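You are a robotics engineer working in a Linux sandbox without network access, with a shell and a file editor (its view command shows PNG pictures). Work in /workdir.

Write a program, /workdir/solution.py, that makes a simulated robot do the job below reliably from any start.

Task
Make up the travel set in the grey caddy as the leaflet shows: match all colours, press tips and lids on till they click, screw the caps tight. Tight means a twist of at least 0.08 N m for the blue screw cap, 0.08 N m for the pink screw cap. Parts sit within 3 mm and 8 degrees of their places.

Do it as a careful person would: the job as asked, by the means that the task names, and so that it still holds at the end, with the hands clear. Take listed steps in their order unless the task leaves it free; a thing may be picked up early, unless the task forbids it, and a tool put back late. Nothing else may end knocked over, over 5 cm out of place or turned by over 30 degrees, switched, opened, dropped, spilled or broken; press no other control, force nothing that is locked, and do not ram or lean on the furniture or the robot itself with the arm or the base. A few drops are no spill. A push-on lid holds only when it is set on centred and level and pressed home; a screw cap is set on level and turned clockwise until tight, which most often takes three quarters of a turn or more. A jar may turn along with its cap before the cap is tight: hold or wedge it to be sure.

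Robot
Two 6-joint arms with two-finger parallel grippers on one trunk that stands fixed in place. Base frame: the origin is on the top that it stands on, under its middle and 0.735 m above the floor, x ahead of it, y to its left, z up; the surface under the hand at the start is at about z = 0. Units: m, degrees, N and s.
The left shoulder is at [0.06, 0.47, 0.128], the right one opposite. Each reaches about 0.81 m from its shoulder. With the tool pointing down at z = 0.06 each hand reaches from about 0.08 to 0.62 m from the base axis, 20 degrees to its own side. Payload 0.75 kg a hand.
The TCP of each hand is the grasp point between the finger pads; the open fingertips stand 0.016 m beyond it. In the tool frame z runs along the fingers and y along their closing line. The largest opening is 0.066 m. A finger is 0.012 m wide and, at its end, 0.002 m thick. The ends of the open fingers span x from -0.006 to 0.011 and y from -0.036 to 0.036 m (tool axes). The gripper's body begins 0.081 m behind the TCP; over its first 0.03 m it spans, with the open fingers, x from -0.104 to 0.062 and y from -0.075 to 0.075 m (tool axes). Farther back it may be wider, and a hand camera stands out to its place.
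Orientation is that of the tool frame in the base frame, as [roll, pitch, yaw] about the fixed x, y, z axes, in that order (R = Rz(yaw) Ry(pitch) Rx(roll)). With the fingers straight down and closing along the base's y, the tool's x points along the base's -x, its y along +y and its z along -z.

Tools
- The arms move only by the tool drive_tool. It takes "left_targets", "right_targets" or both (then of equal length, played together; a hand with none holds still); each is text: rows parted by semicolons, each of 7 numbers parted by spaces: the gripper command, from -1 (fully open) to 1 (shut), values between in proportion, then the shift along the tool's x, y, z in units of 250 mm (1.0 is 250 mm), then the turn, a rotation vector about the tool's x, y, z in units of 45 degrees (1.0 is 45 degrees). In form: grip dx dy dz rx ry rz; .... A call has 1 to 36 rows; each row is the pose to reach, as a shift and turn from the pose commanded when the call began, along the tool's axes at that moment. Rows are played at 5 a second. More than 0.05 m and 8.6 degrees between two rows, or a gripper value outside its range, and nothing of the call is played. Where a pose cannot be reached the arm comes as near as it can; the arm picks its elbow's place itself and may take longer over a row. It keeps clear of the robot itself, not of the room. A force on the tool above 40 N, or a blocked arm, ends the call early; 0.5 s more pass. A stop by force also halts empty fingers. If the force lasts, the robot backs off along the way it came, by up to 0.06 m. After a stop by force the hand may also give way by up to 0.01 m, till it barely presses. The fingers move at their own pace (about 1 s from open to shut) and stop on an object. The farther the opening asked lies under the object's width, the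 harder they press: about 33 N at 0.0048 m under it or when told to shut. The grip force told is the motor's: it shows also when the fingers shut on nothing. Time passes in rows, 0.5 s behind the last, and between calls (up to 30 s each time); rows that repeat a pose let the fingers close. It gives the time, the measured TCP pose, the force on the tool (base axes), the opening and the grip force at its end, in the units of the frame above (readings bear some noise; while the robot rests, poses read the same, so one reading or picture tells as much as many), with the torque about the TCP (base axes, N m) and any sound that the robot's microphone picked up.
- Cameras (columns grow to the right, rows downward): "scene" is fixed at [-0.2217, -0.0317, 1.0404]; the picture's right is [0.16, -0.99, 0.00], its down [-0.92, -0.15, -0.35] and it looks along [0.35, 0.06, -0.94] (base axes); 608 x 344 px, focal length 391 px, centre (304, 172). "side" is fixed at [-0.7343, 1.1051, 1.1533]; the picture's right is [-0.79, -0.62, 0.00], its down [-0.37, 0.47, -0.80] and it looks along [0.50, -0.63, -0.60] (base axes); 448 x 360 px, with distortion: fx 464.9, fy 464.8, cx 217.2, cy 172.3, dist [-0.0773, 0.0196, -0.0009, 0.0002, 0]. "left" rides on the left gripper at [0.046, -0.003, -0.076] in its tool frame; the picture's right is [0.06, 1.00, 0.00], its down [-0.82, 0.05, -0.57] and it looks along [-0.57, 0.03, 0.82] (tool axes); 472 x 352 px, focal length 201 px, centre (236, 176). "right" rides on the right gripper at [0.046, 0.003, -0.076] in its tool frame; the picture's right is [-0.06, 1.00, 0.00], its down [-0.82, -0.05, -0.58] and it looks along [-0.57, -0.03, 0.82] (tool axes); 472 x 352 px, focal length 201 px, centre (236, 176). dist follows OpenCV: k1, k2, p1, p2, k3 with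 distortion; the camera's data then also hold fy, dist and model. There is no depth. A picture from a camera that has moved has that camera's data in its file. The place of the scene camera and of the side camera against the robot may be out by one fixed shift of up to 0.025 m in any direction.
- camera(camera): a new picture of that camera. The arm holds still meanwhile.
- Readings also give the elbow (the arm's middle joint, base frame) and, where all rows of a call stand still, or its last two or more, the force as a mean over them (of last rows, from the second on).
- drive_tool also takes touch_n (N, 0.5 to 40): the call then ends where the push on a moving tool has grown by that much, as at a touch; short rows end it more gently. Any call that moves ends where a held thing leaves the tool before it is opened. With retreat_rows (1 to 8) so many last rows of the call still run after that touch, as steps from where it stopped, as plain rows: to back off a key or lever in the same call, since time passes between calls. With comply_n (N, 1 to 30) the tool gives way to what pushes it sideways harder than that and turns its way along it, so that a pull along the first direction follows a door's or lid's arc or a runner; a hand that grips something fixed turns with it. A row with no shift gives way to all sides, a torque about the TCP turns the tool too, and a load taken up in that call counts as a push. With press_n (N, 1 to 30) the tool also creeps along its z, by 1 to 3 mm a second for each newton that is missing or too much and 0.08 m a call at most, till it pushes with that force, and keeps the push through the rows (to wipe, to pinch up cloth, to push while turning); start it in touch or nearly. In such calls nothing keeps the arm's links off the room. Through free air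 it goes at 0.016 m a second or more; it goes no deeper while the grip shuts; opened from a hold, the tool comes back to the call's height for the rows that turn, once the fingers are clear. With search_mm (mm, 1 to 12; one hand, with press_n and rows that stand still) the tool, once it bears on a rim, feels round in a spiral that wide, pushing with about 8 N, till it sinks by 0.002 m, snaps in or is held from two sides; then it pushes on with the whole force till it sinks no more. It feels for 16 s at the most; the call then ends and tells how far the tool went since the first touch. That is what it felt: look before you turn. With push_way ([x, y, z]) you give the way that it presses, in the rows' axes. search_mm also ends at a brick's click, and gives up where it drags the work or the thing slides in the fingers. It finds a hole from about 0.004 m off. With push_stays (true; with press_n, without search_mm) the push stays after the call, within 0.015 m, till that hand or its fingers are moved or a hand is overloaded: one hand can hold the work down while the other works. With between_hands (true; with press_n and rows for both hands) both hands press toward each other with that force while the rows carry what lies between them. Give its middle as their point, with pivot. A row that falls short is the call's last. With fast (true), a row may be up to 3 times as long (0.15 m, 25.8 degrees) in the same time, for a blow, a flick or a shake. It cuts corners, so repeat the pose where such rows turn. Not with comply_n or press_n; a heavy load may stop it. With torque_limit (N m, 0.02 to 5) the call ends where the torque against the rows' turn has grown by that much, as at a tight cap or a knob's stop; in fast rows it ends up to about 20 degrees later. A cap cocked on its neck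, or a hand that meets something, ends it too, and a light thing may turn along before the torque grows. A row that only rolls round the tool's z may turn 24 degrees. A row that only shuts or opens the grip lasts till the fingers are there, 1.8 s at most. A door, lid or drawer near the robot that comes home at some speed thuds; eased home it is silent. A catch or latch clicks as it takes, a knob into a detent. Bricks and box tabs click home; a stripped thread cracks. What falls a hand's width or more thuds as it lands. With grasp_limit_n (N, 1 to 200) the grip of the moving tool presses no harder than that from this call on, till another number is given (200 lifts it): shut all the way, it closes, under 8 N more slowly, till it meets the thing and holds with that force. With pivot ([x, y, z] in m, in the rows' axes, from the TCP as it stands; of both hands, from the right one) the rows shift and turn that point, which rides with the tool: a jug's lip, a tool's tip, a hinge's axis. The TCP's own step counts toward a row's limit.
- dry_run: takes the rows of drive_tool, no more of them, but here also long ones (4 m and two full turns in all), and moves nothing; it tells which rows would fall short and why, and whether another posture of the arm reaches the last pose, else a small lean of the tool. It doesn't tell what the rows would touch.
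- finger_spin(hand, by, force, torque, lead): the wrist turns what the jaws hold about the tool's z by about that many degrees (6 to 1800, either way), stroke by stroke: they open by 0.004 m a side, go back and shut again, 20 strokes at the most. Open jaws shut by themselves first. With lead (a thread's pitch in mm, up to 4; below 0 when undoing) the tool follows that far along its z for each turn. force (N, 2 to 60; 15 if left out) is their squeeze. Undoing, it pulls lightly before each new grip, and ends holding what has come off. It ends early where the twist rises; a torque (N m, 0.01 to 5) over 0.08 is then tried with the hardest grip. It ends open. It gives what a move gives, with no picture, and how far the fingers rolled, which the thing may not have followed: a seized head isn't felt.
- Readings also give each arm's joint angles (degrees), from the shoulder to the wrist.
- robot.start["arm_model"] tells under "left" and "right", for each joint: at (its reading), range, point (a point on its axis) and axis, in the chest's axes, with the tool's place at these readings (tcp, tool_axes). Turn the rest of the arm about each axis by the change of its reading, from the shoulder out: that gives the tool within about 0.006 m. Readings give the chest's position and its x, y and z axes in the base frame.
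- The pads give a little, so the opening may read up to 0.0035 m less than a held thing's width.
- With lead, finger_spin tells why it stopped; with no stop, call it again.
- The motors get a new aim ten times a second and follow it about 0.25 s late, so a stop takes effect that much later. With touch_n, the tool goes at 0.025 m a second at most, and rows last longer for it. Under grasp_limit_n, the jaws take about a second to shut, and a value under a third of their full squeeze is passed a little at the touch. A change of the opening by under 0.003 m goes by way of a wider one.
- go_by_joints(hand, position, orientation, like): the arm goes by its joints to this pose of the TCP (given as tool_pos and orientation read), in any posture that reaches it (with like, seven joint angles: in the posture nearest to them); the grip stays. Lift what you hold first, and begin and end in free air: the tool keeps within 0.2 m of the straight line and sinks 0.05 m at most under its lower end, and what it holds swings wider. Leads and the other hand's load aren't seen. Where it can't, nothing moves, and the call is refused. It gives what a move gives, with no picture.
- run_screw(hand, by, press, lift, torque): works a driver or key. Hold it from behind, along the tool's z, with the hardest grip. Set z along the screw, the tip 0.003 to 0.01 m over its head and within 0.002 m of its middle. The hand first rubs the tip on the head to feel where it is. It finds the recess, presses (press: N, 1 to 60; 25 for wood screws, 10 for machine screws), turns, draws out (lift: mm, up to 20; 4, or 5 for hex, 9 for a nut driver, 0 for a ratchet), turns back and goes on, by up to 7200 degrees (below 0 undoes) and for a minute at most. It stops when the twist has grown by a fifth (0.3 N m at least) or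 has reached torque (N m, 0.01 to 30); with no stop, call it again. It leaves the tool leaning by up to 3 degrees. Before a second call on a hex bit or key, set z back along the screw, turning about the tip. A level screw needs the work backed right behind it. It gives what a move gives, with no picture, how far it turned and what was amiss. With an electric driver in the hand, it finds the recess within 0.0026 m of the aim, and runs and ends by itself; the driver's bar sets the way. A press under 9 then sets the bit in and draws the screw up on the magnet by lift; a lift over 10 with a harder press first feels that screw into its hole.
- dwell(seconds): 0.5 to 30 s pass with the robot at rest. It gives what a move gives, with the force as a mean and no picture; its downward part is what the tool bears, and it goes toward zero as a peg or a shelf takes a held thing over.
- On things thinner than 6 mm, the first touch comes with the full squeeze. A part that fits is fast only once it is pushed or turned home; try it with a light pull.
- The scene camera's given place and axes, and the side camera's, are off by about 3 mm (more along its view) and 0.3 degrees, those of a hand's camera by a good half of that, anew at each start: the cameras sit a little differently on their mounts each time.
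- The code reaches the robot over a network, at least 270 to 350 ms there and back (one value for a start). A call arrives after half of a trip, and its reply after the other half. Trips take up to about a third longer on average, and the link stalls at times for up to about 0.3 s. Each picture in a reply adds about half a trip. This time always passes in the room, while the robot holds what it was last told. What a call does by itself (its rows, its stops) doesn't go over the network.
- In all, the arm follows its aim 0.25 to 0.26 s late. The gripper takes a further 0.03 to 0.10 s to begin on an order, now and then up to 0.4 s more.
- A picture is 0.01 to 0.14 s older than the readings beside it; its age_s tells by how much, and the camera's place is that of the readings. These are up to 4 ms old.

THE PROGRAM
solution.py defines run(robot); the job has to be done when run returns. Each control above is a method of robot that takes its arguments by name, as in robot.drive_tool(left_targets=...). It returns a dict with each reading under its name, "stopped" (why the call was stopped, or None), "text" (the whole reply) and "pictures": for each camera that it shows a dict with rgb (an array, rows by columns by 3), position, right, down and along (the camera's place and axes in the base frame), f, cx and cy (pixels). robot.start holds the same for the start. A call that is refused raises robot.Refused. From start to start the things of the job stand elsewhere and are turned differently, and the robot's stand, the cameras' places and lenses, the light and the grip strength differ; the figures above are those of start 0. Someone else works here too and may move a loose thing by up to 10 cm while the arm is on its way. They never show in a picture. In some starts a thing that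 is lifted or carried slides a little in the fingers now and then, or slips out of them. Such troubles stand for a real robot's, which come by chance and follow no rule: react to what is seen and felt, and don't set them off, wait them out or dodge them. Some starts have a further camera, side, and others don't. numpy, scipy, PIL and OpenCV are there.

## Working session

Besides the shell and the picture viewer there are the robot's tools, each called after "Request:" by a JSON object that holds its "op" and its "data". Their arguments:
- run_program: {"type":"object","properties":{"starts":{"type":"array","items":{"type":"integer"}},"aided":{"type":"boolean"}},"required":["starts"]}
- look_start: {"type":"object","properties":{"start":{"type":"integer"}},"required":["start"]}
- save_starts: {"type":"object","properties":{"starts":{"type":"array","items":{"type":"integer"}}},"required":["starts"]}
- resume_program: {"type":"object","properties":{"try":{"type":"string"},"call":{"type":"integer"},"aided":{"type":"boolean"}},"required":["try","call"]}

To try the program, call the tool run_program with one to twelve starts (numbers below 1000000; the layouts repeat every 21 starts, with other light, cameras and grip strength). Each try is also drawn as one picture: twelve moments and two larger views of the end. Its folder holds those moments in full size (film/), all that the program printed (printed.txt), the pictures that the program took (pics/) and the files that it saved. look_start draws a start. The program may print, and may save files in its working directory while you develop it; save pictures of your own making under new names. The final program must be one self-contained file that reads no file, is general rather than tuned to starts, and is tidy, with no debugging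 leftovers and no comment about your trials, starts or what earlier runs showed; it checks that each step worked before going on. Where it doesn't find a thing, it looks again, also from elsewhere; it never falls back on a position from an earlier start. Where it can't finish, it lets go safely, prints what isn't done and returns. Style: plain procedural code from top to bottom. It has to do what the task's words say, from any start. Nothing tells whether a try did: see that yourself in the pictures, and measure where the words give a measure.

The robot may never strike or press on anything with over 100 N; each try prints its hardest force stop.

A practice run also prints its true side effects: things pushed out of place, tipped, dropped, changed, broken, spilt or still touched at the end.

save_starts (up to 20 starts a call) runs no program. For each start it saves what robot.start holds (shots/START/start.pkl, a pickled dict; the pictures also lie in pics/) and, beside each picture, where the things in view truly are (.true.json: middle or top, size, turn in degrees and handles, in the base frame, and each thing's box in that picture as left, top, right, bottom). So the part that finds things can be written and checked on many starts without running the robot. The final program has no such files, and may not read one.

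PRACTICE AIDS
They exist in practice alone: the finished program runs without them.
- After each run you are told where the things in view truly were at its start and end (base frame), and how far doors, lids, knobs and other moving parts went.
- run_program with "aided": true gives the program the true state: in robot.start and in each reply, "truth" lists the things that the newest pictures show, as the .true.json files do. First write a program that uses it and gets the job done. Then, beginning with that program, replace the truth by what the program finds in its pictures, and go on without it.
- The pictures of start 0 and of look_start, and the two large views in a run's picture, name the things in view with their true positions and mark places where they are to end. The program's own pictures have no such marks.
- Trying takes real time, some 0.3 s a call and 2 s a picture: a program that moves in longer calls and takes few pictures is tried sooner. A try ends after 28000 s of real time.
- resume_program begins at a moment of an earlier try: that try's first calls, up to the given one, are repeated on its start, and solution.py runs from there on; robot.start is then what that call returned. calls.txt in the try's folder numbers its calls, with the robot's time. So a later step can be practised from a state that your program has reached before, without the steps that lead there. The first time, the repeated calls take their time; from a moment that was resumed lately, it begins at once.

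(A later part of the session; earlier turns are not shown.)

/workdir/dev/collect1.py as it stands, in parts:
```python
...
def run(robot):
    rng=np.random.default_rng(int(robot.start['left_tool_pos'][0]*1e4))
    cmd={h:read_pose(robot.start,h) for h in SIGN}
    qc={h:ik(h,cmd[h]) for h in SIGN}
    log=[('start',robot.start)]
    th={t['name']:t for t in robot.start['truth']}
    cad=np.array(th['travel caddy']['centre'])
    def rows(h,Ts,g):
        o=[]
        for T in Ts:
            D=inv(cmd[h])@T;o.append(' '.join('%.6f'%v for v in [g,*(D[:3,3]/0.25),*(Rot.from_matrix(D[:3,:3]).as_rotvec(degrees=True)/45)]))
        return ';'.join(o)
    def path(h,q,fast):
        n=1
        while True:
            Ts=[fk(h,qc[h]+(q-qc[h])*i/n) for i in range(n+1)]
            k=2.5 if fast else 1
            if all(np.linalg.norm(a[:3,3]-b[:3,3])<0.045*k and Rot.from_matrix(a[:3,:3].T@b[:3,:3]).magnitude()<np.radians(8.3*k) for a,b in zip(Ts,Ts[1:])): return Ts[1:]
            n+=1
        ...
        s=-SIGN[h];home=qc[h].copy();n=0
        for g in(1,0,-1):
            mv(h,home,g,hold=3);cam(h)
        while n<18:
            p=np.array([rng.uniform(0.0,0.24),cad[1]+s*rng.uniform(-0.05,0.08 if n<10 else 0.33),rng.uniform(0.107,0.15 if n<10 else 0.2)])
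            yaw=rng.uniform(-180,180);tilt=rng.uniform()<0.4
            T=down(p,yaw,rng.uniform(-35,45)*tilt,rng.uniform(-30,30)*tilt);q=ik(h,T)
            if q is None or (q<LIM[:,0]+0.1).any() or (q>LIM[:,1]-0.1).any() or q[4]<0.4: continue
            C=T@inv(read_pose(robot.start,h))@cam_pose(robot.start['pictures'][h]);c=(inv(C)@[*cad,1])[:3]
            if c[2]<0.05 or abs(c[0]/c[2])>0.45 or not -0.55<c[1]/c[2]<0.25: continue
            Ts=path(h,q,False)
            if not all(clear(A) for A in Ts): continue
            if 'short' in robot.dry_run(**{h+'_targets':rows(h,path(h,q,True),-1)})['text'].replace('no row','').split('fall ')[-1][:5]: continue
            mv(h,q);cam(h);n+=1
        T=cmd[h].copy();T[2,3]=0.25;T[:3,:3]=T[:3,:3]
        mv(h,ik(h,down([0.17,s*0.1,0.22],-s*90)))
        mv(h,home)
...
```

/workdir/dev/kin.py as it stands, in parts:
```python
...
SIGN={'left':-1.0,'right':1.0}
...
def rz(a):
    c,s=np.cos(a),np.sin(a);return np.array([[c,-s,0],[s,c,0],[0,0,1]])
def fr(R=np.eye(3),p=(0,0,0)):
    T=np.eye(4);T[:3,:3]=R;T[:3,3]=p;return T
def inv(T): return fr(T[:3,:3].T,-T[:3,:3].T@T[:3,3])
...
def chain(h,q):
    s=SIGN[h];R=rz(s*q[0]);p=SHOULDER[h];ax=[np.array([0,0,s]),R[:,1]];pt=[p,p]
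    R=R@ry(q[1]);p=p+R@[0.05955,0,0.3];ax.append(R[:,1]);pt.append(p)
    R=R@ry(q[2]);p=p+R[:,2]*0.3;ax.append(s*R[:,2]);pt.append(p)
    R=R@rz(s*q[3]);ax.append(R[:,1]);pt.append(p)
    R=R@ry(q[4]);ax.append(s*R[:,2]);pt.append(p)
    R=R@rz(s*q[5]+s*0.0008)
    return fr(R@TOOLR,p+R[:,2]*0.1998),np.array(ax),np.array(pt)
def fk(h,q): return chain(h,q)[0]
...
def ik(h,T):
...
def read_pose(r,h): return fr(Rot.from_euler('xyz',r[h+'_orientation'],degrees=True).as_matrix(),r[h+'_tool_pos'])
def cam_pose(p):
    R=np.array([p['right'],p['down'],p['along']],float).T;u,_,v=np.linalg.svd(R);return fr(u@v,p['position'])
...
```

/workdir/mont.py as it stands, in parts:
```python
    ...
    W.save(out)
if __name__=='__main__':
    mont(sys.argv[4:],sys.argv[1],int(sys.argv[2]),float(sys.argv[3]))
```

View /workdir/v/a.png

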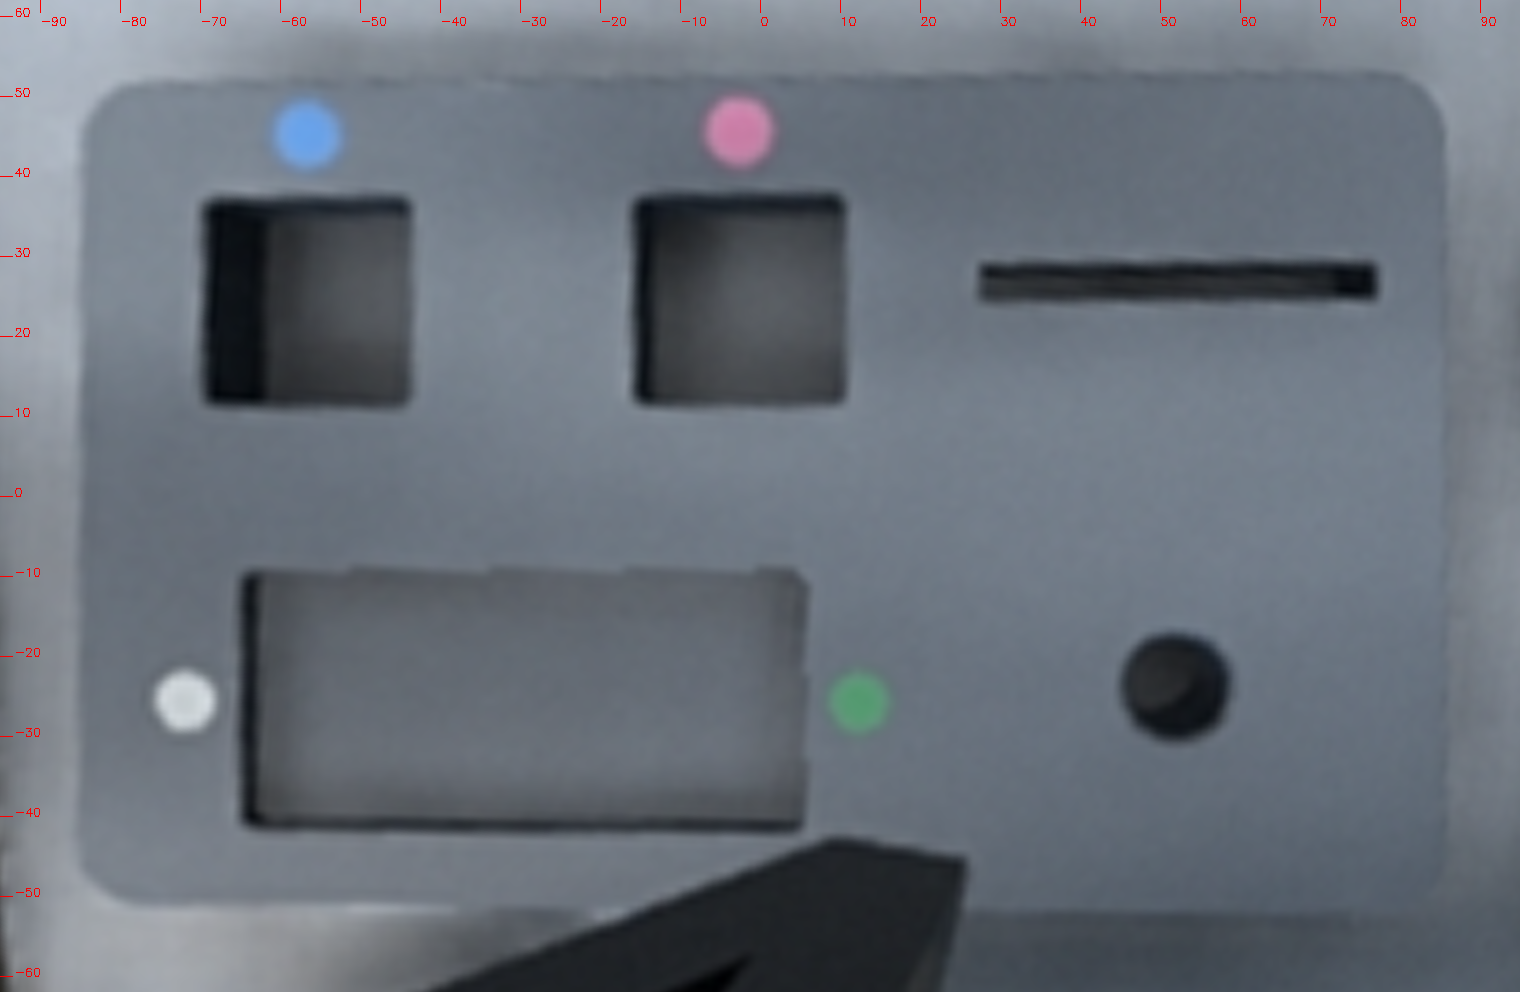

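View /workdir/v/b.png

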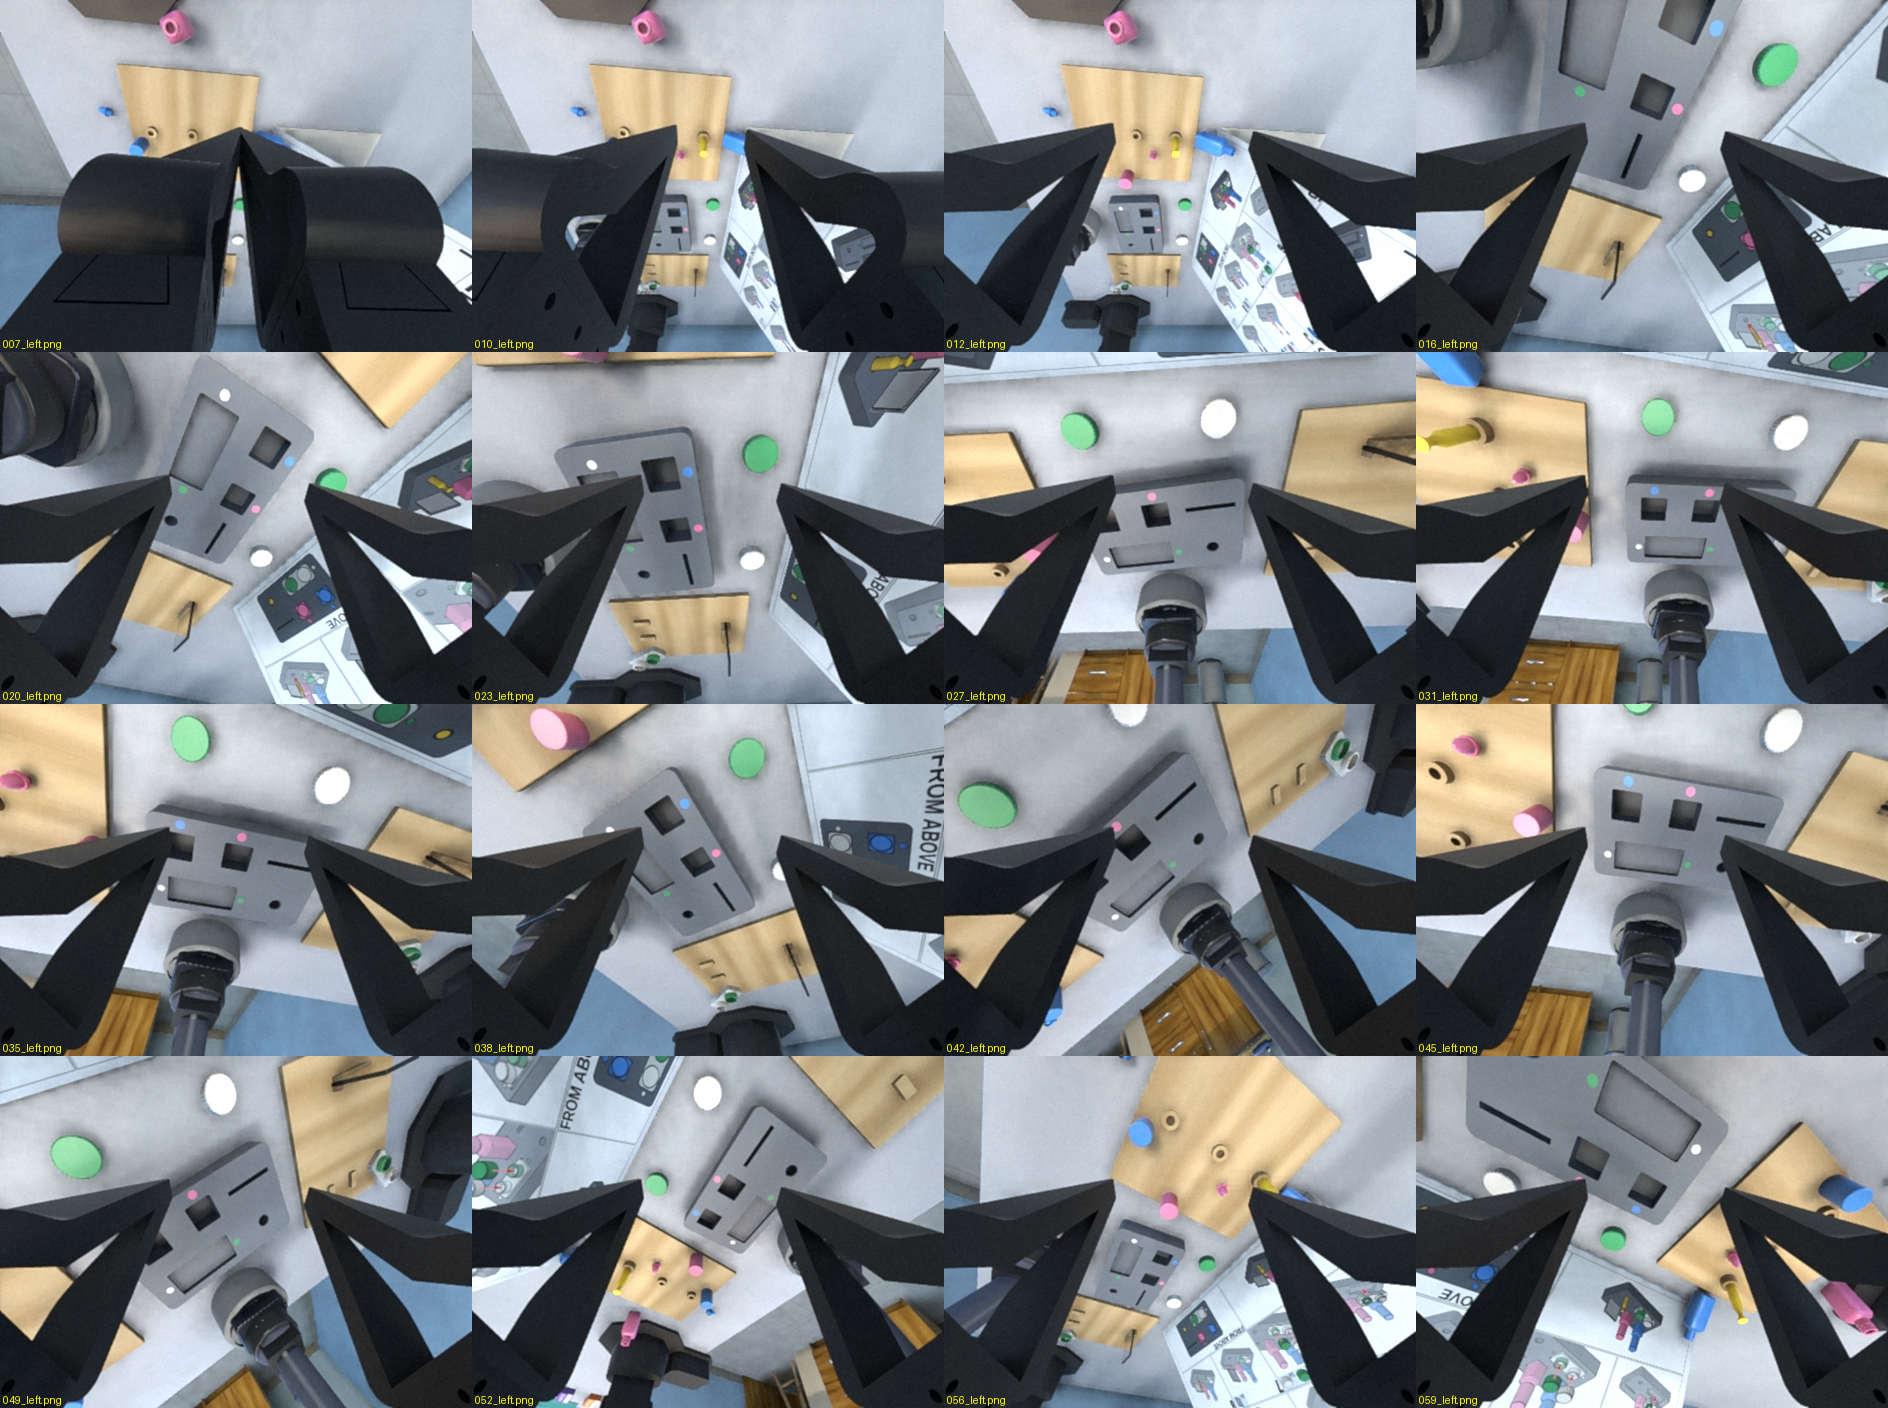

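```bash
cd /workdir; cat > dev/cadfit.py <<'EOF'
import sys;sys.path.insert(0,'dev')
from kin import *
import pickle,cv2
np.set_printoptions(precision=2,suppress=True,linewidth=170)
F,CX,CY=201.3,235.5,175.5
def proj(P): return np.stack([P[:,0]/P[:,2]*F+CX,P[:,1]/P[:,2]*F+CY],1)
def rect(cx,cy,w,h,r,n):
    P=[];N=[]
    for (ax,s) in((0,1),(0,-1),(1,1),(1,-1)):
        L=(h if ax==0 else w)/2-r;k=max(1,int(n[ax]))
        for t in (np.linspace(-L,L,k) if k>1 else [0]):
            P.append([cx+s*w/2,cy+t] if ax==0 else [cx+t,cy+s*h/2]);N.append([s,0] if ax==0 else [0,s])
    return np.array(P,float),np.array(N,float)
def circ(cx,cy,r,n):
    a=np.arange(n)*2*np.pi/n;N=np.stack([np.cos(a),np.sin(a)],1);return N*r+[cx,cy],N
names='p1x p1y p2x p2y pw sx sy sw sh cx cy cw ch hx hy hr bx by br px py wx wy wr gx gy dz'.split()
G0=np.array([-57,24,-3,24,26.6,52,26,49.5,4.6,-30,-26,70.6,32.6,52,-24,6.5,-57,45,4,-3,45,-72,-26,3.5,12,-26,0.0])
def model(g):
    d=dict(zip(names,g))
    parts=[(rect(0,0,170,104,10,(14,24)),0,0),(rect(d['p1x'],d['p1y'],d['pw'],d['pw'],3,(7,7)),1,0),(rect(d['p2x'],d['p2y'],d['pw'],d['pw'],3,(7,7)),1,0),
      (rect(d['sx'],d['sy'],d['sw'],d['sh'],2,(1,12)),1,0),(rect(d['cx'],d['cy'],d['cw'],d['ch'],3,(8,16)),1,0),(circ(d['hx'],d['hy'],d['hr'],14),1,0),
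      (circ(d['bx'],d['by'],d['br'],10),2,1),(circ(d['px'],d['py'],d['br'],10),3,1),(circ(d['wx'],d['wy'],d['wr'],10),4,1),(circ(d['gx'],d['gy'],d['wr'],10),5,1)]
    P=np.vstack([np.c_[p[0][0],np.full(len(p[0][0]),28+p[2]*d['dz'])] for p in parts])/1000;N=np.vstack([np.c_[p[0][1],np.zeros(len(p[0][0]))] for p in parts])
    K=np.concatenate([[p[1]]*len(p[0][0]) for p in parts]);return P,N,K
DIRS=np.array([[1,1,1],[1,1,1],[0.6,-0.1,-0.9],[-0.9,0.5,-0.3],[-1,-1,-1],[0.6,-0.8,0.4]],float);DIRS/=np.linalg.norm(DIRS,axis=1)[:,None]
def edges(img,hide,T,g,L):
    P,N,K=model(g);Q=P@T[:3,:3].T+T[:3,3];u=proj(Q);Tn=np.stack([-N[:,1],N[:,0],N[:,2]],1)
    t=proj(Q+1e-4*Tn@T[:3,:3].T)-u;t/=np.linalg.norm(t,axis=1)[:,None];n=np.stack([t[:,1],-t[:,0]],1)
    n*=np.sign(((proj(Q+1e-4*N@T[:3,:3].T)-u)*n).sum(1))[:,None]
    s=np.arange(-L-1,L+1.01,0.5);X=u[:,None,:]+s[None,:,None]*n[:,None,:]
    pr=sum(cv2.remap(img,(X+k*t[:,None,:]).astype(np.float32),None,cv2.INTER_CUBIC) for k in(-0.8,0,0.8))/3
    hd=cv2.remap(hide,X.astype(np.float32),None,cv2.INTER_NEAREST,borderValue=1).max(1)
    gr=((pr[:,2:]-pr[:,:-2])*DIRS[K][:,None,:]).sum(2);gr[K==0]=abs(gr[K==0]);s=s[1:-1]
    sc=np.sqrt(np.clip(gr,0,40))*np.exp(-0.5*(s/(L*0.6))**2);pk=(gr[:,1:-1]>=gr[:,2:])&(gr[:,1:-1]>=gr[:,:-2]);sc=sc[:,1:-1]*pk
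    i=sc.argmax(1)+1;r=np.arange(len(i));a,b,c=gr[r,i-1],gr[r,i],gr[r,i+1]
    d=s[i]+0.25*(a-c)/np.minimum(a-2*b+c,-1e-6);ok=(sc.max(1)>0)&(b>5)&(hd==0)&(Q[:,2]>0.02)
    return u+d[:,None]*n,n,ok*np.clip(b/20,0,1),K
def move(T,x):
    return T@fr(Rot.from_rotvec(x[3:]).as_matrix(),x[:3])
def res(T,g,m,n): P=model(g)[0];return ((proj(P@T[:3,:3].T+T[:3,3])-m)*n).sum(1)
def fit(img,hide,T,g,Ls=(8,6,5,4,3,3,2,2,2)):
    for L in Ls:
        m,n,w,K=edges(img,hide,T,g,L)
        for it in range(3):
            r=res(T,g,m,n);J=np.stack([(res(move(T,np.eye(6)[k]*1e-5),g,m,n)-r)/1e-5 for k in range(6)],1)
            W=w/(1+(r/(L*0.15))**2);T=move(T,-np.linalg.solve(J.T@(J*W[:,None])+np.eye(6)*1,J.T@(W*r)))
    return T,m,n,W,r,J
def dots(img,hide,T,g):
    d=dict(zip(names,g));D=np.array([[d['bx'],d['by'],28],[d['px'],d['py'],28],[d['wx'],d['wy'],28],[d['gx'],d['gy'],28]])/1000
def coarse(img,hide,T,g):
    # search over small turns of the camera
    P,N,K=model(g);gray=cv2.GaussianBlur(img,(0,0),1.2);gx=cv2.Sobel(gray,cv2.CV_32F,1,0)/8;gy=cv2.Sobel(gray,cv2.CV_32F,0,1)/8
    best=(-1,T);rng=np.random.default_rng(0)
    for stage,(sr,sp,cnt) in enumerate(((0.05,0.004,4000),(0.02,0.003,1500),(0.01,0.002,800))):
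        T0=best[1];Rs=Rot.from_rotvec(rng.normal(0,sr,(cnt,3))).as_matrix();ts=rng.normal(0,sp,(cnt,3))
        Q=(P@T0[:3,:3].T+T0[:3,3]);Nn=N@T0[:3,:3].T;c=np.array([0,-0.015,0.09])
        Qs=np.einsum('kij,nj->kni',Rs,Q-c)+c+ts[:,None];u=Qs[...,:2]/Qs[...,2:]*F+[CX,CY]
        n=proj(Q+1e-4*Nn)-proj(Q);n/=np.linalg.norm(n,axis=1)[:,None];u=u.astype(np.float32)
        v=((cv2.remap(gx,u,None,1)*n[None,:,:1]+cv2.remap(gy,u,None,1)*n[None,:,1:])*DIRS[K]).sum(2);v[:,K==0]=abs(v[:,K==0])*0.5
        v=np.clip(v,-3,10)*(cv2.remap(hide,u,None,0,borderValue=1)==0);sc=v.sum(1);k=sc.argmax()
        if sc[k]>best[0]: best=(sc[k],fr(Rs[k],c-Rs[k]@c+ts[k])@T0)
    return best[1]
def load(run):
    log=pickle.load(open(run+'/log.pkl','rb'));st=log[0][1];out=[]
    X={h:inv(read_pose(st,h))@cam_pose(st['pictures'][h]) for h in SIGN}
    cad=[t for t in st['truth'] if t['name']=='travel caddy'][0];W=fr(rz(np.radians(cad['yaw'])),[*cad['centre'][:2],0])
    for h in SIGN:
        ims=[e[2]['pictures'][h]['rgb'] for e in log if e[0]=='cam' and e[1]==h][3:]
        hide=cv2.dilate((np.percentile(np.array(ims).max(3),85,axis=0)<90).astype(np.uint8),np.ones((5,5)))
        k=0
        for i,e in enumerate(log):
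            if e[0]=='cam' and e[1]==h:
                k+=1
                if k>3:
                    p=e[2]['pictures'][h];out.append(dict(h=h,img=p['rgb'].astype(np.float32),hide=hide,C=cam_pose(p),X=X[h],W=W,mv=log[i-1]))
    return out
if __name__=='__main__':
    V=load('runs/004_start13')+load('runs/004_start6');g=G0.copy()
    for v in V:
        T=inv(v['C'])@v['W'];T=coarse(v['img'],v['hide'],T,g);v['T'],m,n,W,r,J=fit(v['img'],v['hide'],T,g);v['n']=W.sum()
    print([int(v['n']) for v in V])
    for it in range(4):
        A=np.zeros((len(g),len(g)));b=np.zeros(len(g));rs=[]
        for v in V:
            if v['n']<70 or v['T'][2,3]>0.25: continue
            v['T'],m,n,W,r,J=fit(v['img'],v['hide'],v['T'],g,(2,2));r=res(v['T'],g,m,n);rs.append(np.sqrt((W*r*r).sum()/W.sum()))
            Jg=np.stack([(res(v['T'],g+np.eye(len(g))[k]*1e-3,m,n)-r)/1e-3 for k in range(len(g))],1)
            Jg=Jg-J@np.linalg.solve(J.T@(J*W[:,None]),J.T@(Jg*W[:,None]));A+=Jg.T@(Jg*W[:,None]);b+=Jg.T@(W*r)
        g=g-np.linalg.solve(A+np.eye(len(g))*1e-2,b)
    print(len(rs),np.mean(rs),dict(zip(names,np.round(g,2).tolist())))
    for v in V:
        v['T'],m,n,W,r,v['J']=fit(v['img'],v['hide'],v['T'],g,(3,2,2));v['n']=W.sum();v['I']=v['J'].T@(v['J']*W[:,None])/0.3**2
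        true=v['W']@inv(v['T'])@inv(v['X']);rd=v['C']@inv(v['X']);v['q']=ik(v['h'],rd);qt=ik(v['h'],true)
        if v['n']>60: print(v['h'][0],int(v['n']),np.round(np.degrees(v['q'])),'dp',(true[:3,3]-rd[:3,3])*1000,'dr',Rot.from_matrix(true[:3,:3]@rd[:3,:3].T).as_rotvec(degrees=True),'dq',np.degrees(qt-v['q']))
        del v['img'],v['hide']
    pickle.dump(V,open('v/V.pkl','wb'))
EOF
time python3 dev/cadfit.py
```

```text
[119, 154, 126, 133, 127, 148, 147, 126, 156, 139, 162, 148, 145, 125, 127, 132, 149, 169, 158, 126, 153, 90, 125, 143, 123, 151, 134, 146, 179, 157, 164, 175, 138, 42, 122, 100, 128, 157, 148, 173, 183, 144, 144, 171, 155, 157, 165, 145, 85, 153, 187, 130, 135, 198, 57, 162, 101, 155, 176, 80, 120, 159, 188, 53, 142, 58, 54, 182, 142, 151, 41, 160]
41 0.14846936279887737 {'p1x': -56.16, 'p1y': 24.1, 'p2x': -2.0, 'p2y': 24.13, 'pw': 26.59, 'sx': 52.21, 'sy': 26.14, 'sw': 48.8, 'sh': 4.6, 'cx': -29.06, 'cy': -26.07, 'cw': 70.91, 'ch': 32.93, 'hx': 52.08, 'hy': -23.95, 'hr': 6.47, 'bx': -56.21, 'by': 45.16, 'br': 4.05, 'px': -2.04, 'py': 45.2, 'wx': -71.27, 'wy': -26.1, 'wr': 3.44, 'gx': 13.03, 'gy': -26.08, 'dz': 0.33}
l 132 [78. 26. 75. -0. 79. 11.] dp [-0.75 -6.51 -3.75] dr [-0.5  -0.96  1.05] dq [ 0.59  0.95 -0.82 -0.85 -0.8   1.83]
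l 174 [80. 17. 86. -0. 78. 20.] dp [-0.91 -6.13 -4.17] dr [-0.62 -1.15  1.13] dq [ 0.71  0.79 -0.36 -1.04 -1.19  2.1 ]
l 151 [ 72.  15.  93.  -0.  73. -25.] dp [-0.72 -5.66 -3.16] dr [-0.51 -0.85  1.09] dq [ 0.64  0.66 -0.34 -0.69 -1.04  1.95]
l 144 [  72.   34.   59.   -1.   88. -115.] dp [-2.23 -3.31 -3.71] dr [-0.5  -0.91  1.17] dq [ 0.62  0.03  0.66 -0.72 -1.41  1.85]
l 137 [  69.   16.   86.   -1.   79. -108.] dp [-1.98 -3.02 -3.27] dr [-0.54 -0.91  1.16] dq [ 0.69  0.01  0.63 -0.67 -1.43  2.01]
l 158 [ 73.  24.  76.  -1.  80. -95.] dp [-2.18 -3.52 -3.92] dr [-0.49 -0.73  1.11] dq [ 0.61  0.23  0.4  -0.56 -1.28  1.84]
l 158 [ 72.  18.  84.  -1.  79. -48.] dp [-1.93 -5.2  -3.85] dr [-0.63 -0.82  1.14] dq [ 0.71  0.45  0.07 -0.6  -1.34  2.  ]
l 132 [  65.   17.   90.   27.   59. -159.] dp [-0.22 -1.32 -4.22] dr [ 0.25 -0.16  1.53] dq [ 0.39  0.13  0.56 -0.57 -1.33  1.72]
l 172 [ 77.  18.  82.  -1.  80. -94.] dp [-2.28 -2.6  -4.  ] dr [-0.74 -0.65  1.18] dq [ 0.57 -0.04  0.85 -0.48 -1.64  1.87]
l 150 [  68.   10.  102.   17.   43. -144.] dp [-1.13 -1.26 -3.1 ] dr [-0.34 -0.13  1.29] dq [ 0.52  0.04  0.7  -0.74 -1.55  1.91]
l 181 [  73.   33.   47.   -0.  100. -166.] dp [-0.45 -3.34 -3.49] dr [-0.41 -0.87  1.16] dq [ 0.44  0.09  0.53 -0.72 -1.25  1.5 ]
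l 161 [ 84. -19. 119.  -1.  81.  20.] dp [-1.03 -7.26 -1.65] dr [-0.18 -1.14  1.29] dq [ 1.26  1.25 -0.75 -1.13 -0.74  2.76]
l 174 [ 81.  15.  90.  -1.  75. 112.] dp [ 1.78 -3.4  -3.97] dr [-0.37 -1.2   1.05] dq [ 0.36  0.54  0.01 -1.17 -1.06  1.75]
l 146 [78.  8. 90. -1. 83. 45.] dp [ 0.65 -6.59 -3.36] dr [-0.45 -1.01  1.14] dq [ 0.55  0.93 -0.59 -0.91 -0.94  1.83]
l 138 [ 72.  29.  64.  -0.  88. 162.] dp [ 1.56 -2.49 -3.27] dr [-0.47 -0.85  1.18] dq [ 0.18  0.14  0.4  -0.66 -1.22  1.41]
l 136 [ 78. -12. 113.  -0.  80.  13.] dp [-0.35 -6.41 -2.03] dr [-0.29 -1.15  1.23] dq [ 1.05  0.92 -0.5  -1.08 -0.89  2.51]
l 159 [ 95.  -2. 107.  -1.  75.  64.] dp [ 0.14 -5.27 -3.33] dr [-0.42 -0.79  1.1 ] dq [ 0.38  0.92 -0.41 -0.85 -0.82  1.72]
l 182 [ 99. -15. 112.  -1.  83.  55.] dp [-0.8  -6.52 -3.3 ] dr [-0.35 -0.87  1.17] dq [ 0.59  1.21 -0.5  -0.91 -0.87  1.9 ]
r 182 [78. 23. 81.  2. 73. 37.] dp [-2.65  3.97  0.71] dr [ 0.56 -3.22  4.45] dq [ 1.61 -0.16  0.14 -3.   -1.16 -2.12]
r 149 [ 80.  21.  87.  -1.  74. 130.] dp [-3.19  7.77  1.06] dr [ 0.31 -2.34  4.66] dq [ 1.6   0.71 -1.28 -2.42 -0.21 -2.32]
r 168 [ 69.  21.  81.  -1.  80. -39.] dp [1.85 2.78 0.96] dr [ 0.24 -2.65  4.43] dq [ 0.99 -0.29  0.32 -2.52 -1.29 -2.87]
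r 121 [73. 14. 92. -1. 75. 19.] dp [-0.69  3.22  1.25] dr [ 0.16 -2.69  4.63] dq [ 1.46 -0.23  0.15 -2.69 -0.93 -2.38]
r 159 [77. 16. 92. -1. 73. 59.] dp [-2.91  4.54  1.11] dr [ 0.3  -2.76  4.71] dq [ 1.77 -0.04 -0.1  -2.8  -0.83 -2.04]
r 166 [ 81.  21.  85.  -1.  74. 121.] dp [-3.5   7.62  1.07] dr [ 0.35 -2.4   4.57] dq [ 1.63  0.71 -1.28 -2.46 -0.21 -2.24]
r 155 [76. 19. 85. -1. 78. 31.] dp [-1.51  3.51  0.92] dr [ 0.45 -2.73  4.53] dq [ 1.48 -0.29  0.32 -2.69 -1.21 -2.34]
r 169 [  73.   38.   56.   -1.   87. -110.] dp [1.63 6.71 0.78] dr [ 0.31 -2.4   4.1 ] dq [ 0.88  0.77 -1.47 -2.25 -0.4  -3.05]
r 166 [79. 22. 80. -1. 80. 72.] dp [-2.8   4.92  0.89] dr [ 0.43 -2.63  4.45] dq [ 1.58  0.09 -0.26 -2.62 -0.82 -2.31]
r 157 [ 78.  27.  71.  -1.  83. 137.] dp [-1.94  7.9   0.99] dr [ 0.06 -2.04  4.17] dq [ 1.25  1.1  -1.96 -2.05  0.3  -2.65]
r 191 [ 65.   1. 100.  -1.  80. -36.] dp [2.57 1.67 2.05] dr [-0.09 -2.75  4.4 ] dq [ 1.17 -0.37  0.11 -2.61 -0.9  -2.71]
r 174 [ 79.  28.  58.  -1.  95. 126.] dp [-2.43  7.45  0.67] dr [ 0.12 -2.42  3.65] dq [ 1.39  1.19 -2.05 -2.4   0.23 -2.42]
r 179 [ 70.   7.  96.   6.  77. -57.] dp [2.47 2.83 0.03] dr [ 0.71 -2.84  4.34] dq [ 1.02 -0.19  0.11 -2.43 -1.31 -2.91]
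r 195 [ 73.  18.  83.  -1.  80. -36.] dp [1.87 3.99 1.54] dr [ 0.29 -2.61  4.42] dq [ 1.02 -0.01 -0.22 -2.49 -0.91 -2.9 ]
r 169 [77. 21. 84. -1. 75. 39.] dp [-1.97  4.27  1.26] dr [ 0.3  -2.78  4.53] dq [ 1.54 -0.03 -0.12 -2.76 -0.81 -2.24]
r 125 [ 75. -31. 136.  18.  56. -17.] dp [-0.24  2.49  0.38] dr [ 1.07 -4.22  3.94] dq [ 2.54 -0.24 -0.06 -3.5  -1.54 -1.04]
r 99 [ 65.   9.  98.  -1.  74. -96.] dp [ 2.87  4.68 -0.23] dr [ 0.14 -2.21  4.77] dq [ 0.9   0.27 -0.28 -2.07 -1.12 -3.25]
l 130 [ 75.   2. 111.  -0.  68. -80.] dp [-0.5   5.64  0.35] dr [0.19 4.06 0.11] dq [-2.39 -0.18  0.25  4.06  1.32 -3.82]
l 180 [  69.   14.   95.   -0.   73. -158.] dp [-0.18  6.78  1.23] dr [ 0.02  3.9  -0.06] dq [-2.07 -0.24  0.19  3.68  1.64 -3.24]
l 165 [  78.   23.   80.   -0.   78. -150.] dp [1.   7.65 2.15] dr [ 0.55  3.84 -0.36] dq [-1.88 -0.56  0.55  3.63  1.45 -3.01]
l 198 [  75.   16.   87.   -0.   78. -154.] dp [0.74 7.7  1.63] dr [ 0.28  4.09 -0.31] dq [-2.15 -0.47  0.49  3.83  1.49 -3.29]
l 207 [  74.   16.   85.   -0.   80. -154.] dp [0.4  7.57 1.63] dr [ 0.25  4.14 -0.42] dq [-2.12 -0.43  0.42  3.83  1.55 -3.28]
l 169 [  77.   20.   85.   -0.   76. -150.] dp [0.66 7.74 1.9 ] dr [ 0.47  3.81 -0.2 ] dq [-1.91 -0.58  0.61  3.63  1.39 -3.05]
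l 163 [  79.   21.   80.   -0.   80. -150.] dp [1.13 8.08 2.09] dr [ 0.53  3.91 -0.49] dq [-1.97 -0.66  0.7   3.71  1.36 -3.14]
l 192 [  71.   16.   90.   -0.   75. -162.] dp [0.28 7.4  1.33] dr [ 0.11  4.11 -0.2 ] dq [-2.16 -0.31  0.3   3.83  1.64 -3.35]
l 173 [ 73.  24.  76.  -0.  81. -53.] dp [2.08 4.86 1.06] dr [ 0.04  4.21 -0.57] dq [-2.1   0.11 -0.28  3.96  1.58 -3.26]
l 178 [  72.   22.   83.   -0.   76. -127.] dp [0.19 6.09 1.34] dr [ 0.18  4.06 -0.25] dq [-1.91 -0.12  0.03  3.78  1.68 -3.09]
l 173 [ 78.  -1. 104.  -0.  78. -66.] dp [0.1  5.29 0.79] dr [ 0.31  4.34 -0.44] dq [-2.6  -0.1   0.07  4.16  1.47 -3.92]
l 159 [ 87. -29. 128.  -0.  81.  47.] dp [-1.58  7.04  0.63] dr [ 1.1   3.35 -0.61] dq [-2.92 -0.51  0.28  3.24  1.65 -3.99]
l 98 [ 91. -20. 117.  -1.  84.  72.] dp [-1.06  6.77 -0.17] dr [ 1.61  3.   -0.58] dq [-2.12 -0.19  0.26  2.92  1.62 -3.05]
l 174 [ 76.  -9. 118.  -0.  71. -33.] dp [-0.53  4.5   0.92] dr [ 0.3   3.82 -0.04] dq [-2.57 -0.03 -0.09  3.76  1.51 -3.79]
l 198 [  64.   -3.  100.    1.   67. -105.] dp [-0.26  4.27 -0.1 ] dr [-0.33  3.56 -0.65] dq [-2.25  0.13 -0.23  4.19  1.63 -3.48]
l 138 [69. 23. 71. 19. 92. 66.] dp [5.24 4.99 4.8 ] dr [-0.82  4.2  -1.15] dq [-2.4   0.31 -0.34  3.72  2.16 -3.3 ]
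l 154 [  72.    6.  107.   -0.   69. -102.] dp [-0.82  5.57  1.07] dr [-0.01  3.98  0.25] dq [-2.22 -0.2   0.16  3.93  1.47 -3.42]
l 224 [ 91. -15. 121.  -0.  75.  31.] dp [0.41 7.09 0.79] dr [ 1.29  3.33 -0.24] dq [-2.59 -0.5   0.37  3.36  1.53 -3.68]
r 62 [66. 33. 59. -0. 89. 46.] dp [-0.55 -0.48  5.88] dr [-0.56  0.41  1.29] dq [-0.    0.39 -1.78  0.1   2.06 -1.31]
r 175 [  61.   33.   57.   -0.   92. -109.] dp [ 1.54 -3.66  2.72] dr [-0.04  0.67  1.16] dq [-0.55 -0.3   0.01  0.5   0.66 -1.72]
r 107 [ 67.  36.  55.  -0.  91. -36.] dp [-0.08 -3.09  2.94] dr [-0.05  0.67  1.21] dq [-0.34 -0.49  0.3   0.54  0.5  -1.55]
r 165 [ 61.  53.  26.  -1. 103. -85.] dp [ 1.36 -3.86  3.42] dr [-0.05  0.58  1.27] dq [-0.46 -0.68  0.66  0.44  0.34 -1.65]
r 195 [  61.   49.   31.   -1.  103. -115.] dp [ 2.13 -3.45  3.56] dr [-0.07  0.53  1.26] dq [-0.49 -0.16 -0.38  0.35  0.84 -1.7 ]
r 81 [  63.   50.   31.   -3.   86. -166.] dp [ 2.2  -2.89  2.51] dr [-0.3   0.2   1.17] dq [-0.44 -0.06 -0.43  0.42  0.76 -1.63]
r 124 [  65.   36.   55.   -1.   91. -116.] dp [ 1.9  -3.91  3.27] dr [0.09 0.46 1.09] dq [-0.53 -0.64  0.49  0.38  0.25 -1.63]
r 172 [  67.   46.   36.   -1.   99. -114.] dp [ 1.76 -3.03  2.07] dr [-0.13  0.73  1.26] dq [-0.5  -0.18 -0.06  0.57  0.63 -1.69]
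r 205 [ 62.  45.  41.  -1.  97. -97.] dp [ 1.5  -3.95  3.19] dr [0.02 0.6  1.1 ] dq [-0.51 -0.6   0.51  0.47  0.35 -1.57]AttributeError: 'NoneType' object has no attribute 'degrees'

The above exception was the direct cause of the following exception:

Traceback (most recent call last):
  File "/workdir/dev/cadfit.py", line 94, in <module>
    if v['n']>60: print(v['h'][0],int(v['n']),np.round(np.degrees(v['q'])),'dp',(true[:3,3]-rd[:3,3])*1000,'dr',Rot.from_matrix(true[:3,:3]@rd[:3,:3].T).as_rotvec(degrees=True),'dq',np.degrees(qt-v['q']))
                                                       ~~~~~~~~~~^^^^^^^^
TypeError: loop of ufunc does not support argument 0 of type NoneType which has no callable degrees method

real	0m32.074s
user	0m31.617s
sys	0m1.686s
```

```bash
cd /workdir; sed -i "s/        if v\['n'\]>60: print/        if 0: print/" dev/cadfit.py; python3 dev/cadfit.py >/dev/null; cat > dev/errfit.py <<'EOF'
import sys;sys.path.insert(0,'dev')
from kin import *
import pickle
from scipy.optimize import least_squares
np.set_printoptions(precision=2,suppress=True,linewidth=190)
V=pickle.load(open('v/V.pkl','rb'))
def grav(h,q):
    T,ax,pt=chain(h,q)
    ms=[(0.8,pt[1]+(pt[2]-pt[1])*0.68,1),(0.74,pt[2]+(pt[3]-pt[2])*0.6,2),(0.12,pt[3]+T[:3,2]*0.045,4),(0.68,(T@[-0.02,0,-0.1,1])[:3],5)]
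    return np.array([sum(np.cross(p-pt[j],[0,0,-9.81*m])@ax[j] for m,p,k in ms if j<=k) for j in range(6)])
def mv(x): return fr(Rot.from_rotvec(x[3:]).as_matrix(),x[:3])
def lg(T): return np.r_[T[:3,3],Rot.from_matrix(T[:3,:3]).as_rotvec()]
for G in (V[:18],V[18:36],V[36:54],V[54:]):
  G=[v for v in G if v['n']>95 and v['q'] is not None]
  for v in G:
    v['tau']=grav(v['h'],v['q']);v['dir']=np.sign(v['mv'][3]-v['mv'][2])
    v['L']=np.linalg.cholesky(np.linalg.inv(np.linalg.inv(v['I'])+np.diag([1e-4]*3+[1e-3]*3)**2)).T
  for mode in (0,1,2,3):
    def pred(x,v):
        q=v['q']+x[:6]
        if mode>=1:q=q+x[15:21]*v['tau']
        if mode==2:q=q+x[21:27]*v['dir']
        if mode==3:q=q+x[21:27]*np.tanh(v['tau']/0.05)
        return inv(fk(v['h'],q)@v['X']@mv(x[6:12]))@v['W']@mv(np.r_[x[12:14],0,0,0,x[14]])
    sg=np.r_[[0.05]*6,[0.002]*3,[0.004]*3,0.0003,0.0003,0.005,[0.02]*6,[0.01]*6]
    def f(x): return np.r_[np.concatenate([v['L']@lg(inv(v['T'])@pred(x,v)) for v in G]),x/sg]
    s=least_squares(f,np.zeros(27),x_scale=sg,loss='soft_l1');x=s.x
    E=np.array([lg(inv(v['T'])@pred(x,v)) for v in G])
    print(G[0]['h'],len(G),'mode',mode,'cost %.0f'%s.cost,'rms',np.sqrt((E**2).mean(0))*[1e3,1e3,1e3,57.3,57.3,57.3],'dq',np.degrees(x[:6]),'cam',x[6:9]*1e3,np.degrees(x[9:12]))
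    if mode: print('         c',np.degrees(x[15:21]),'b',np.degrees(x[21:27]))
print(np.array([v['tau'] for v in G[:5]]))
EOF
python3 dev/errfit.py
```

```text
left 18 mode 0 cost 88 rms [0.32 0.31 0.26 0.44 0.16 0.06] dq [ 0.23  0.3   0.31 -0.37 -1.28  1.69] cam [-1.64  1.95  1.19] [0.06 0.1  0.07]
left 18 mode 1 cost 81 rms [0.34 0.29 0.29 0.37 0.12 0.06] dq [ 0.28  0.7   0.6  -0.45 -1.39  1.71] cam [-1.6   2.41  0.01] [0.07 0.1  0.07]
         c [-0.   -0.03 -0.1  -0.55 -0.41  0.11] b [0. 0. 0. 0. 0. 0.]
left 18 mode 2 cost 77 rms [0.34 0.26 0.3  0.34 0.12 0.07] dq [ 0.3   0.71  0.59 -0.49 -1.41  1.72] cam [-1.57  2.42 -0.03] [0.07 0.09 0.07]
         c [ 0.   -0.04 -0.08 -0.58 -0.33  0.14] b [ 0.    0.01 -0.01 -0.    0.01 -0.  ]
left 18 mode 3 cost 81 rms [0.34 0.29 0.29 0.37 0.13 0.06] dq [ 0.28  0.67  0.59 -0.45 -1.4   1.71] cam [-1.6   2.43 -0.01] [0.07 0.1  0.07]
         c [ 0.   -0.03 -0.1  -0.57 -0.45 -0.01] b [-0.    0.03  0.02 -0.    0.    0.02]
right 17 mode 0 cost 60 rms [0.29 0.29 0.29 0.21 0.08 0.05] dq [ 1.31  0.22 -0.6  -2.6  -0.76 -3.59] cam [-0.81 -2.48 -1.06] [-0.14 -0.11 -0.08]
right 17 mode 1 cost 55 rms [0.28 0.31 0.27 0.22 0.09 0.05] dq [ 1.31  0.37 -0.25 -2.6  -0.77 -3.55] cam [-0.76 -2.42 -1.31] [-0.1  -0.1  -0.08]
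         c [-0.   -0.02 -0.1  -0.24 -0.27 -0.85] b [0. 0. 0. 0. 0. 0.]
right 17 mode 2 cost 53 rms [0.26 0.32 0.28 0.22 0.09 0.05] dq [ 1.31  0.37 -0.24 -2.61 -0.74 -3.54] cam [-0.75 -2.45 -1.24] [-0.09 -0.09 -0.07]
         c [-0.   -0.02 -0.11 -0.22 -0.35 -0.75] b [ 0.   -0.01 -0.   -0.01 -0.01  0.03]
right 17 mode 3 cost 52 rms [0.27 0.3  0.28 0.21 0.08 0.05] dq [ 1.31  0.52 -0.44 -2.6  -0.88 -3.56] cam [-0.76 -1.93 -1.98] [-0.12 -0.1  -0.08]
         c [ 0.   -0.03 -0.04 -0.67 -0.46 -0.09] b [-0.    0.02 -0.02  0.06  0.02 -0.35]
left 18 mode 0 cost 60 rms [0.26 0.21 0.34 0.24 0.12 0.06] dq [-2.1  -0.36  0.16  3.61  1.55 -2.35] cam [0.22 0.29 1.58] [-0.22  0.04  0.04]
left 18 mode 1 cost 55 rms [0.23 0.2  0.36 0.22 0.11 0.06] dq [-2.09 -0.15  0.43  3.61  1.44 -2.37] cam [0.26 0.7  0.8 ] [-0.19  0.04  0.04]
         c [ 0.   -0.02 -0.07 -0.42 -0.26 -0.62] b [0. 0. 0. 0. 0. 0.]
left 18 mode 2 cost 49 rms [0.19 0.2  0.37 0.22 0.12 0.06] dq [-2.13 -0.36  0.79  3.64  1.47 -2.4 ] cam [0.31 0.58 1.  ] [-0.18  0.05  0.05]
         c [ 0.   -0.   -0.15 -0.21 -0.13 -0.59] b [ 0.   -0.   -0.   -0.02  0.   -0.  ]
left 18 mode 3 cost 54 rms [0.21 0.19 0.35 0.23 0.11 0.05] dq [-2.07 -0.16  0.4   3.59  1.42 -2.36] cam [0.24 0.74 0.7 ] [-0.2   0.05  0.05]
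         c [-0.   -0.02 -0.06 -0.65 -0.34 -0.04] b [ 0.   -0.01  0.02  0.04  0.01 -0.11]
right 11 mode 0 cost 24 rms [0.16 0.31 0.24 0.09 0.1  0.08] dq [-0.35 -0.02  0.14  0.53  0.14 -1.38] cam [ 1.15  1.35 -3.59] [0.09 0.12 0.05]
right 11 mode 1 cost 20 rms [0.15 0.3  0.23 0.09 0.08 0.07] dq [-0.42 -0.29  0.4   0.57  0.23 -1.42] cam [ 1.06  0.96 -2.4 ] [0.05 0.13 0.06]
         c [ 0.    0.02 -0.06  0.2   0.52  0.24] b [0. 0. 0. 0. 0. 0.]
right 11 mode 2 cost 14 rms [0.12 0.24 0.23 0.09 0.07 0.05] dq [-0.46 -0.48  0.94  0.58  0.26 -1.48] cam [ 1.09  0.86 -1.83] [0.05 0.13 0.06]
         c [ 0.    0.03 -0.19  0.42  0.87  0.09] b [ 0.01 -0.   -0.01 -0.02  0.    0.02]
right 11 mode 3 cost 19 rms [0.15 0.3  0.24 0.09 0.08 0.07] dq [-0.43 -0.33  0.42  0.74  0.25 -1.44] cam [ 1.04  0.94 -2.27] [0.04 0.13 0.06]
         c [-0.    0.02 -0.07  0.11  0.56  0.09] b [-0.   -0.01  0.02  0.2   0.01  0.04]
[[ 0.    7.98  3.59 -0.12 -0.07  0.  ]
 [ 0.    8.33  3.74 -0.07  0.08  0.  ]
 [ 0.    9.22  3.59 -0.12 -0.01  0.  ]
 [ 0.    8.95  3.51 -0.11 -0.09  0.01]
 [ 0.    8.13  3.57 -0.11 -0.09  0.01]]
```

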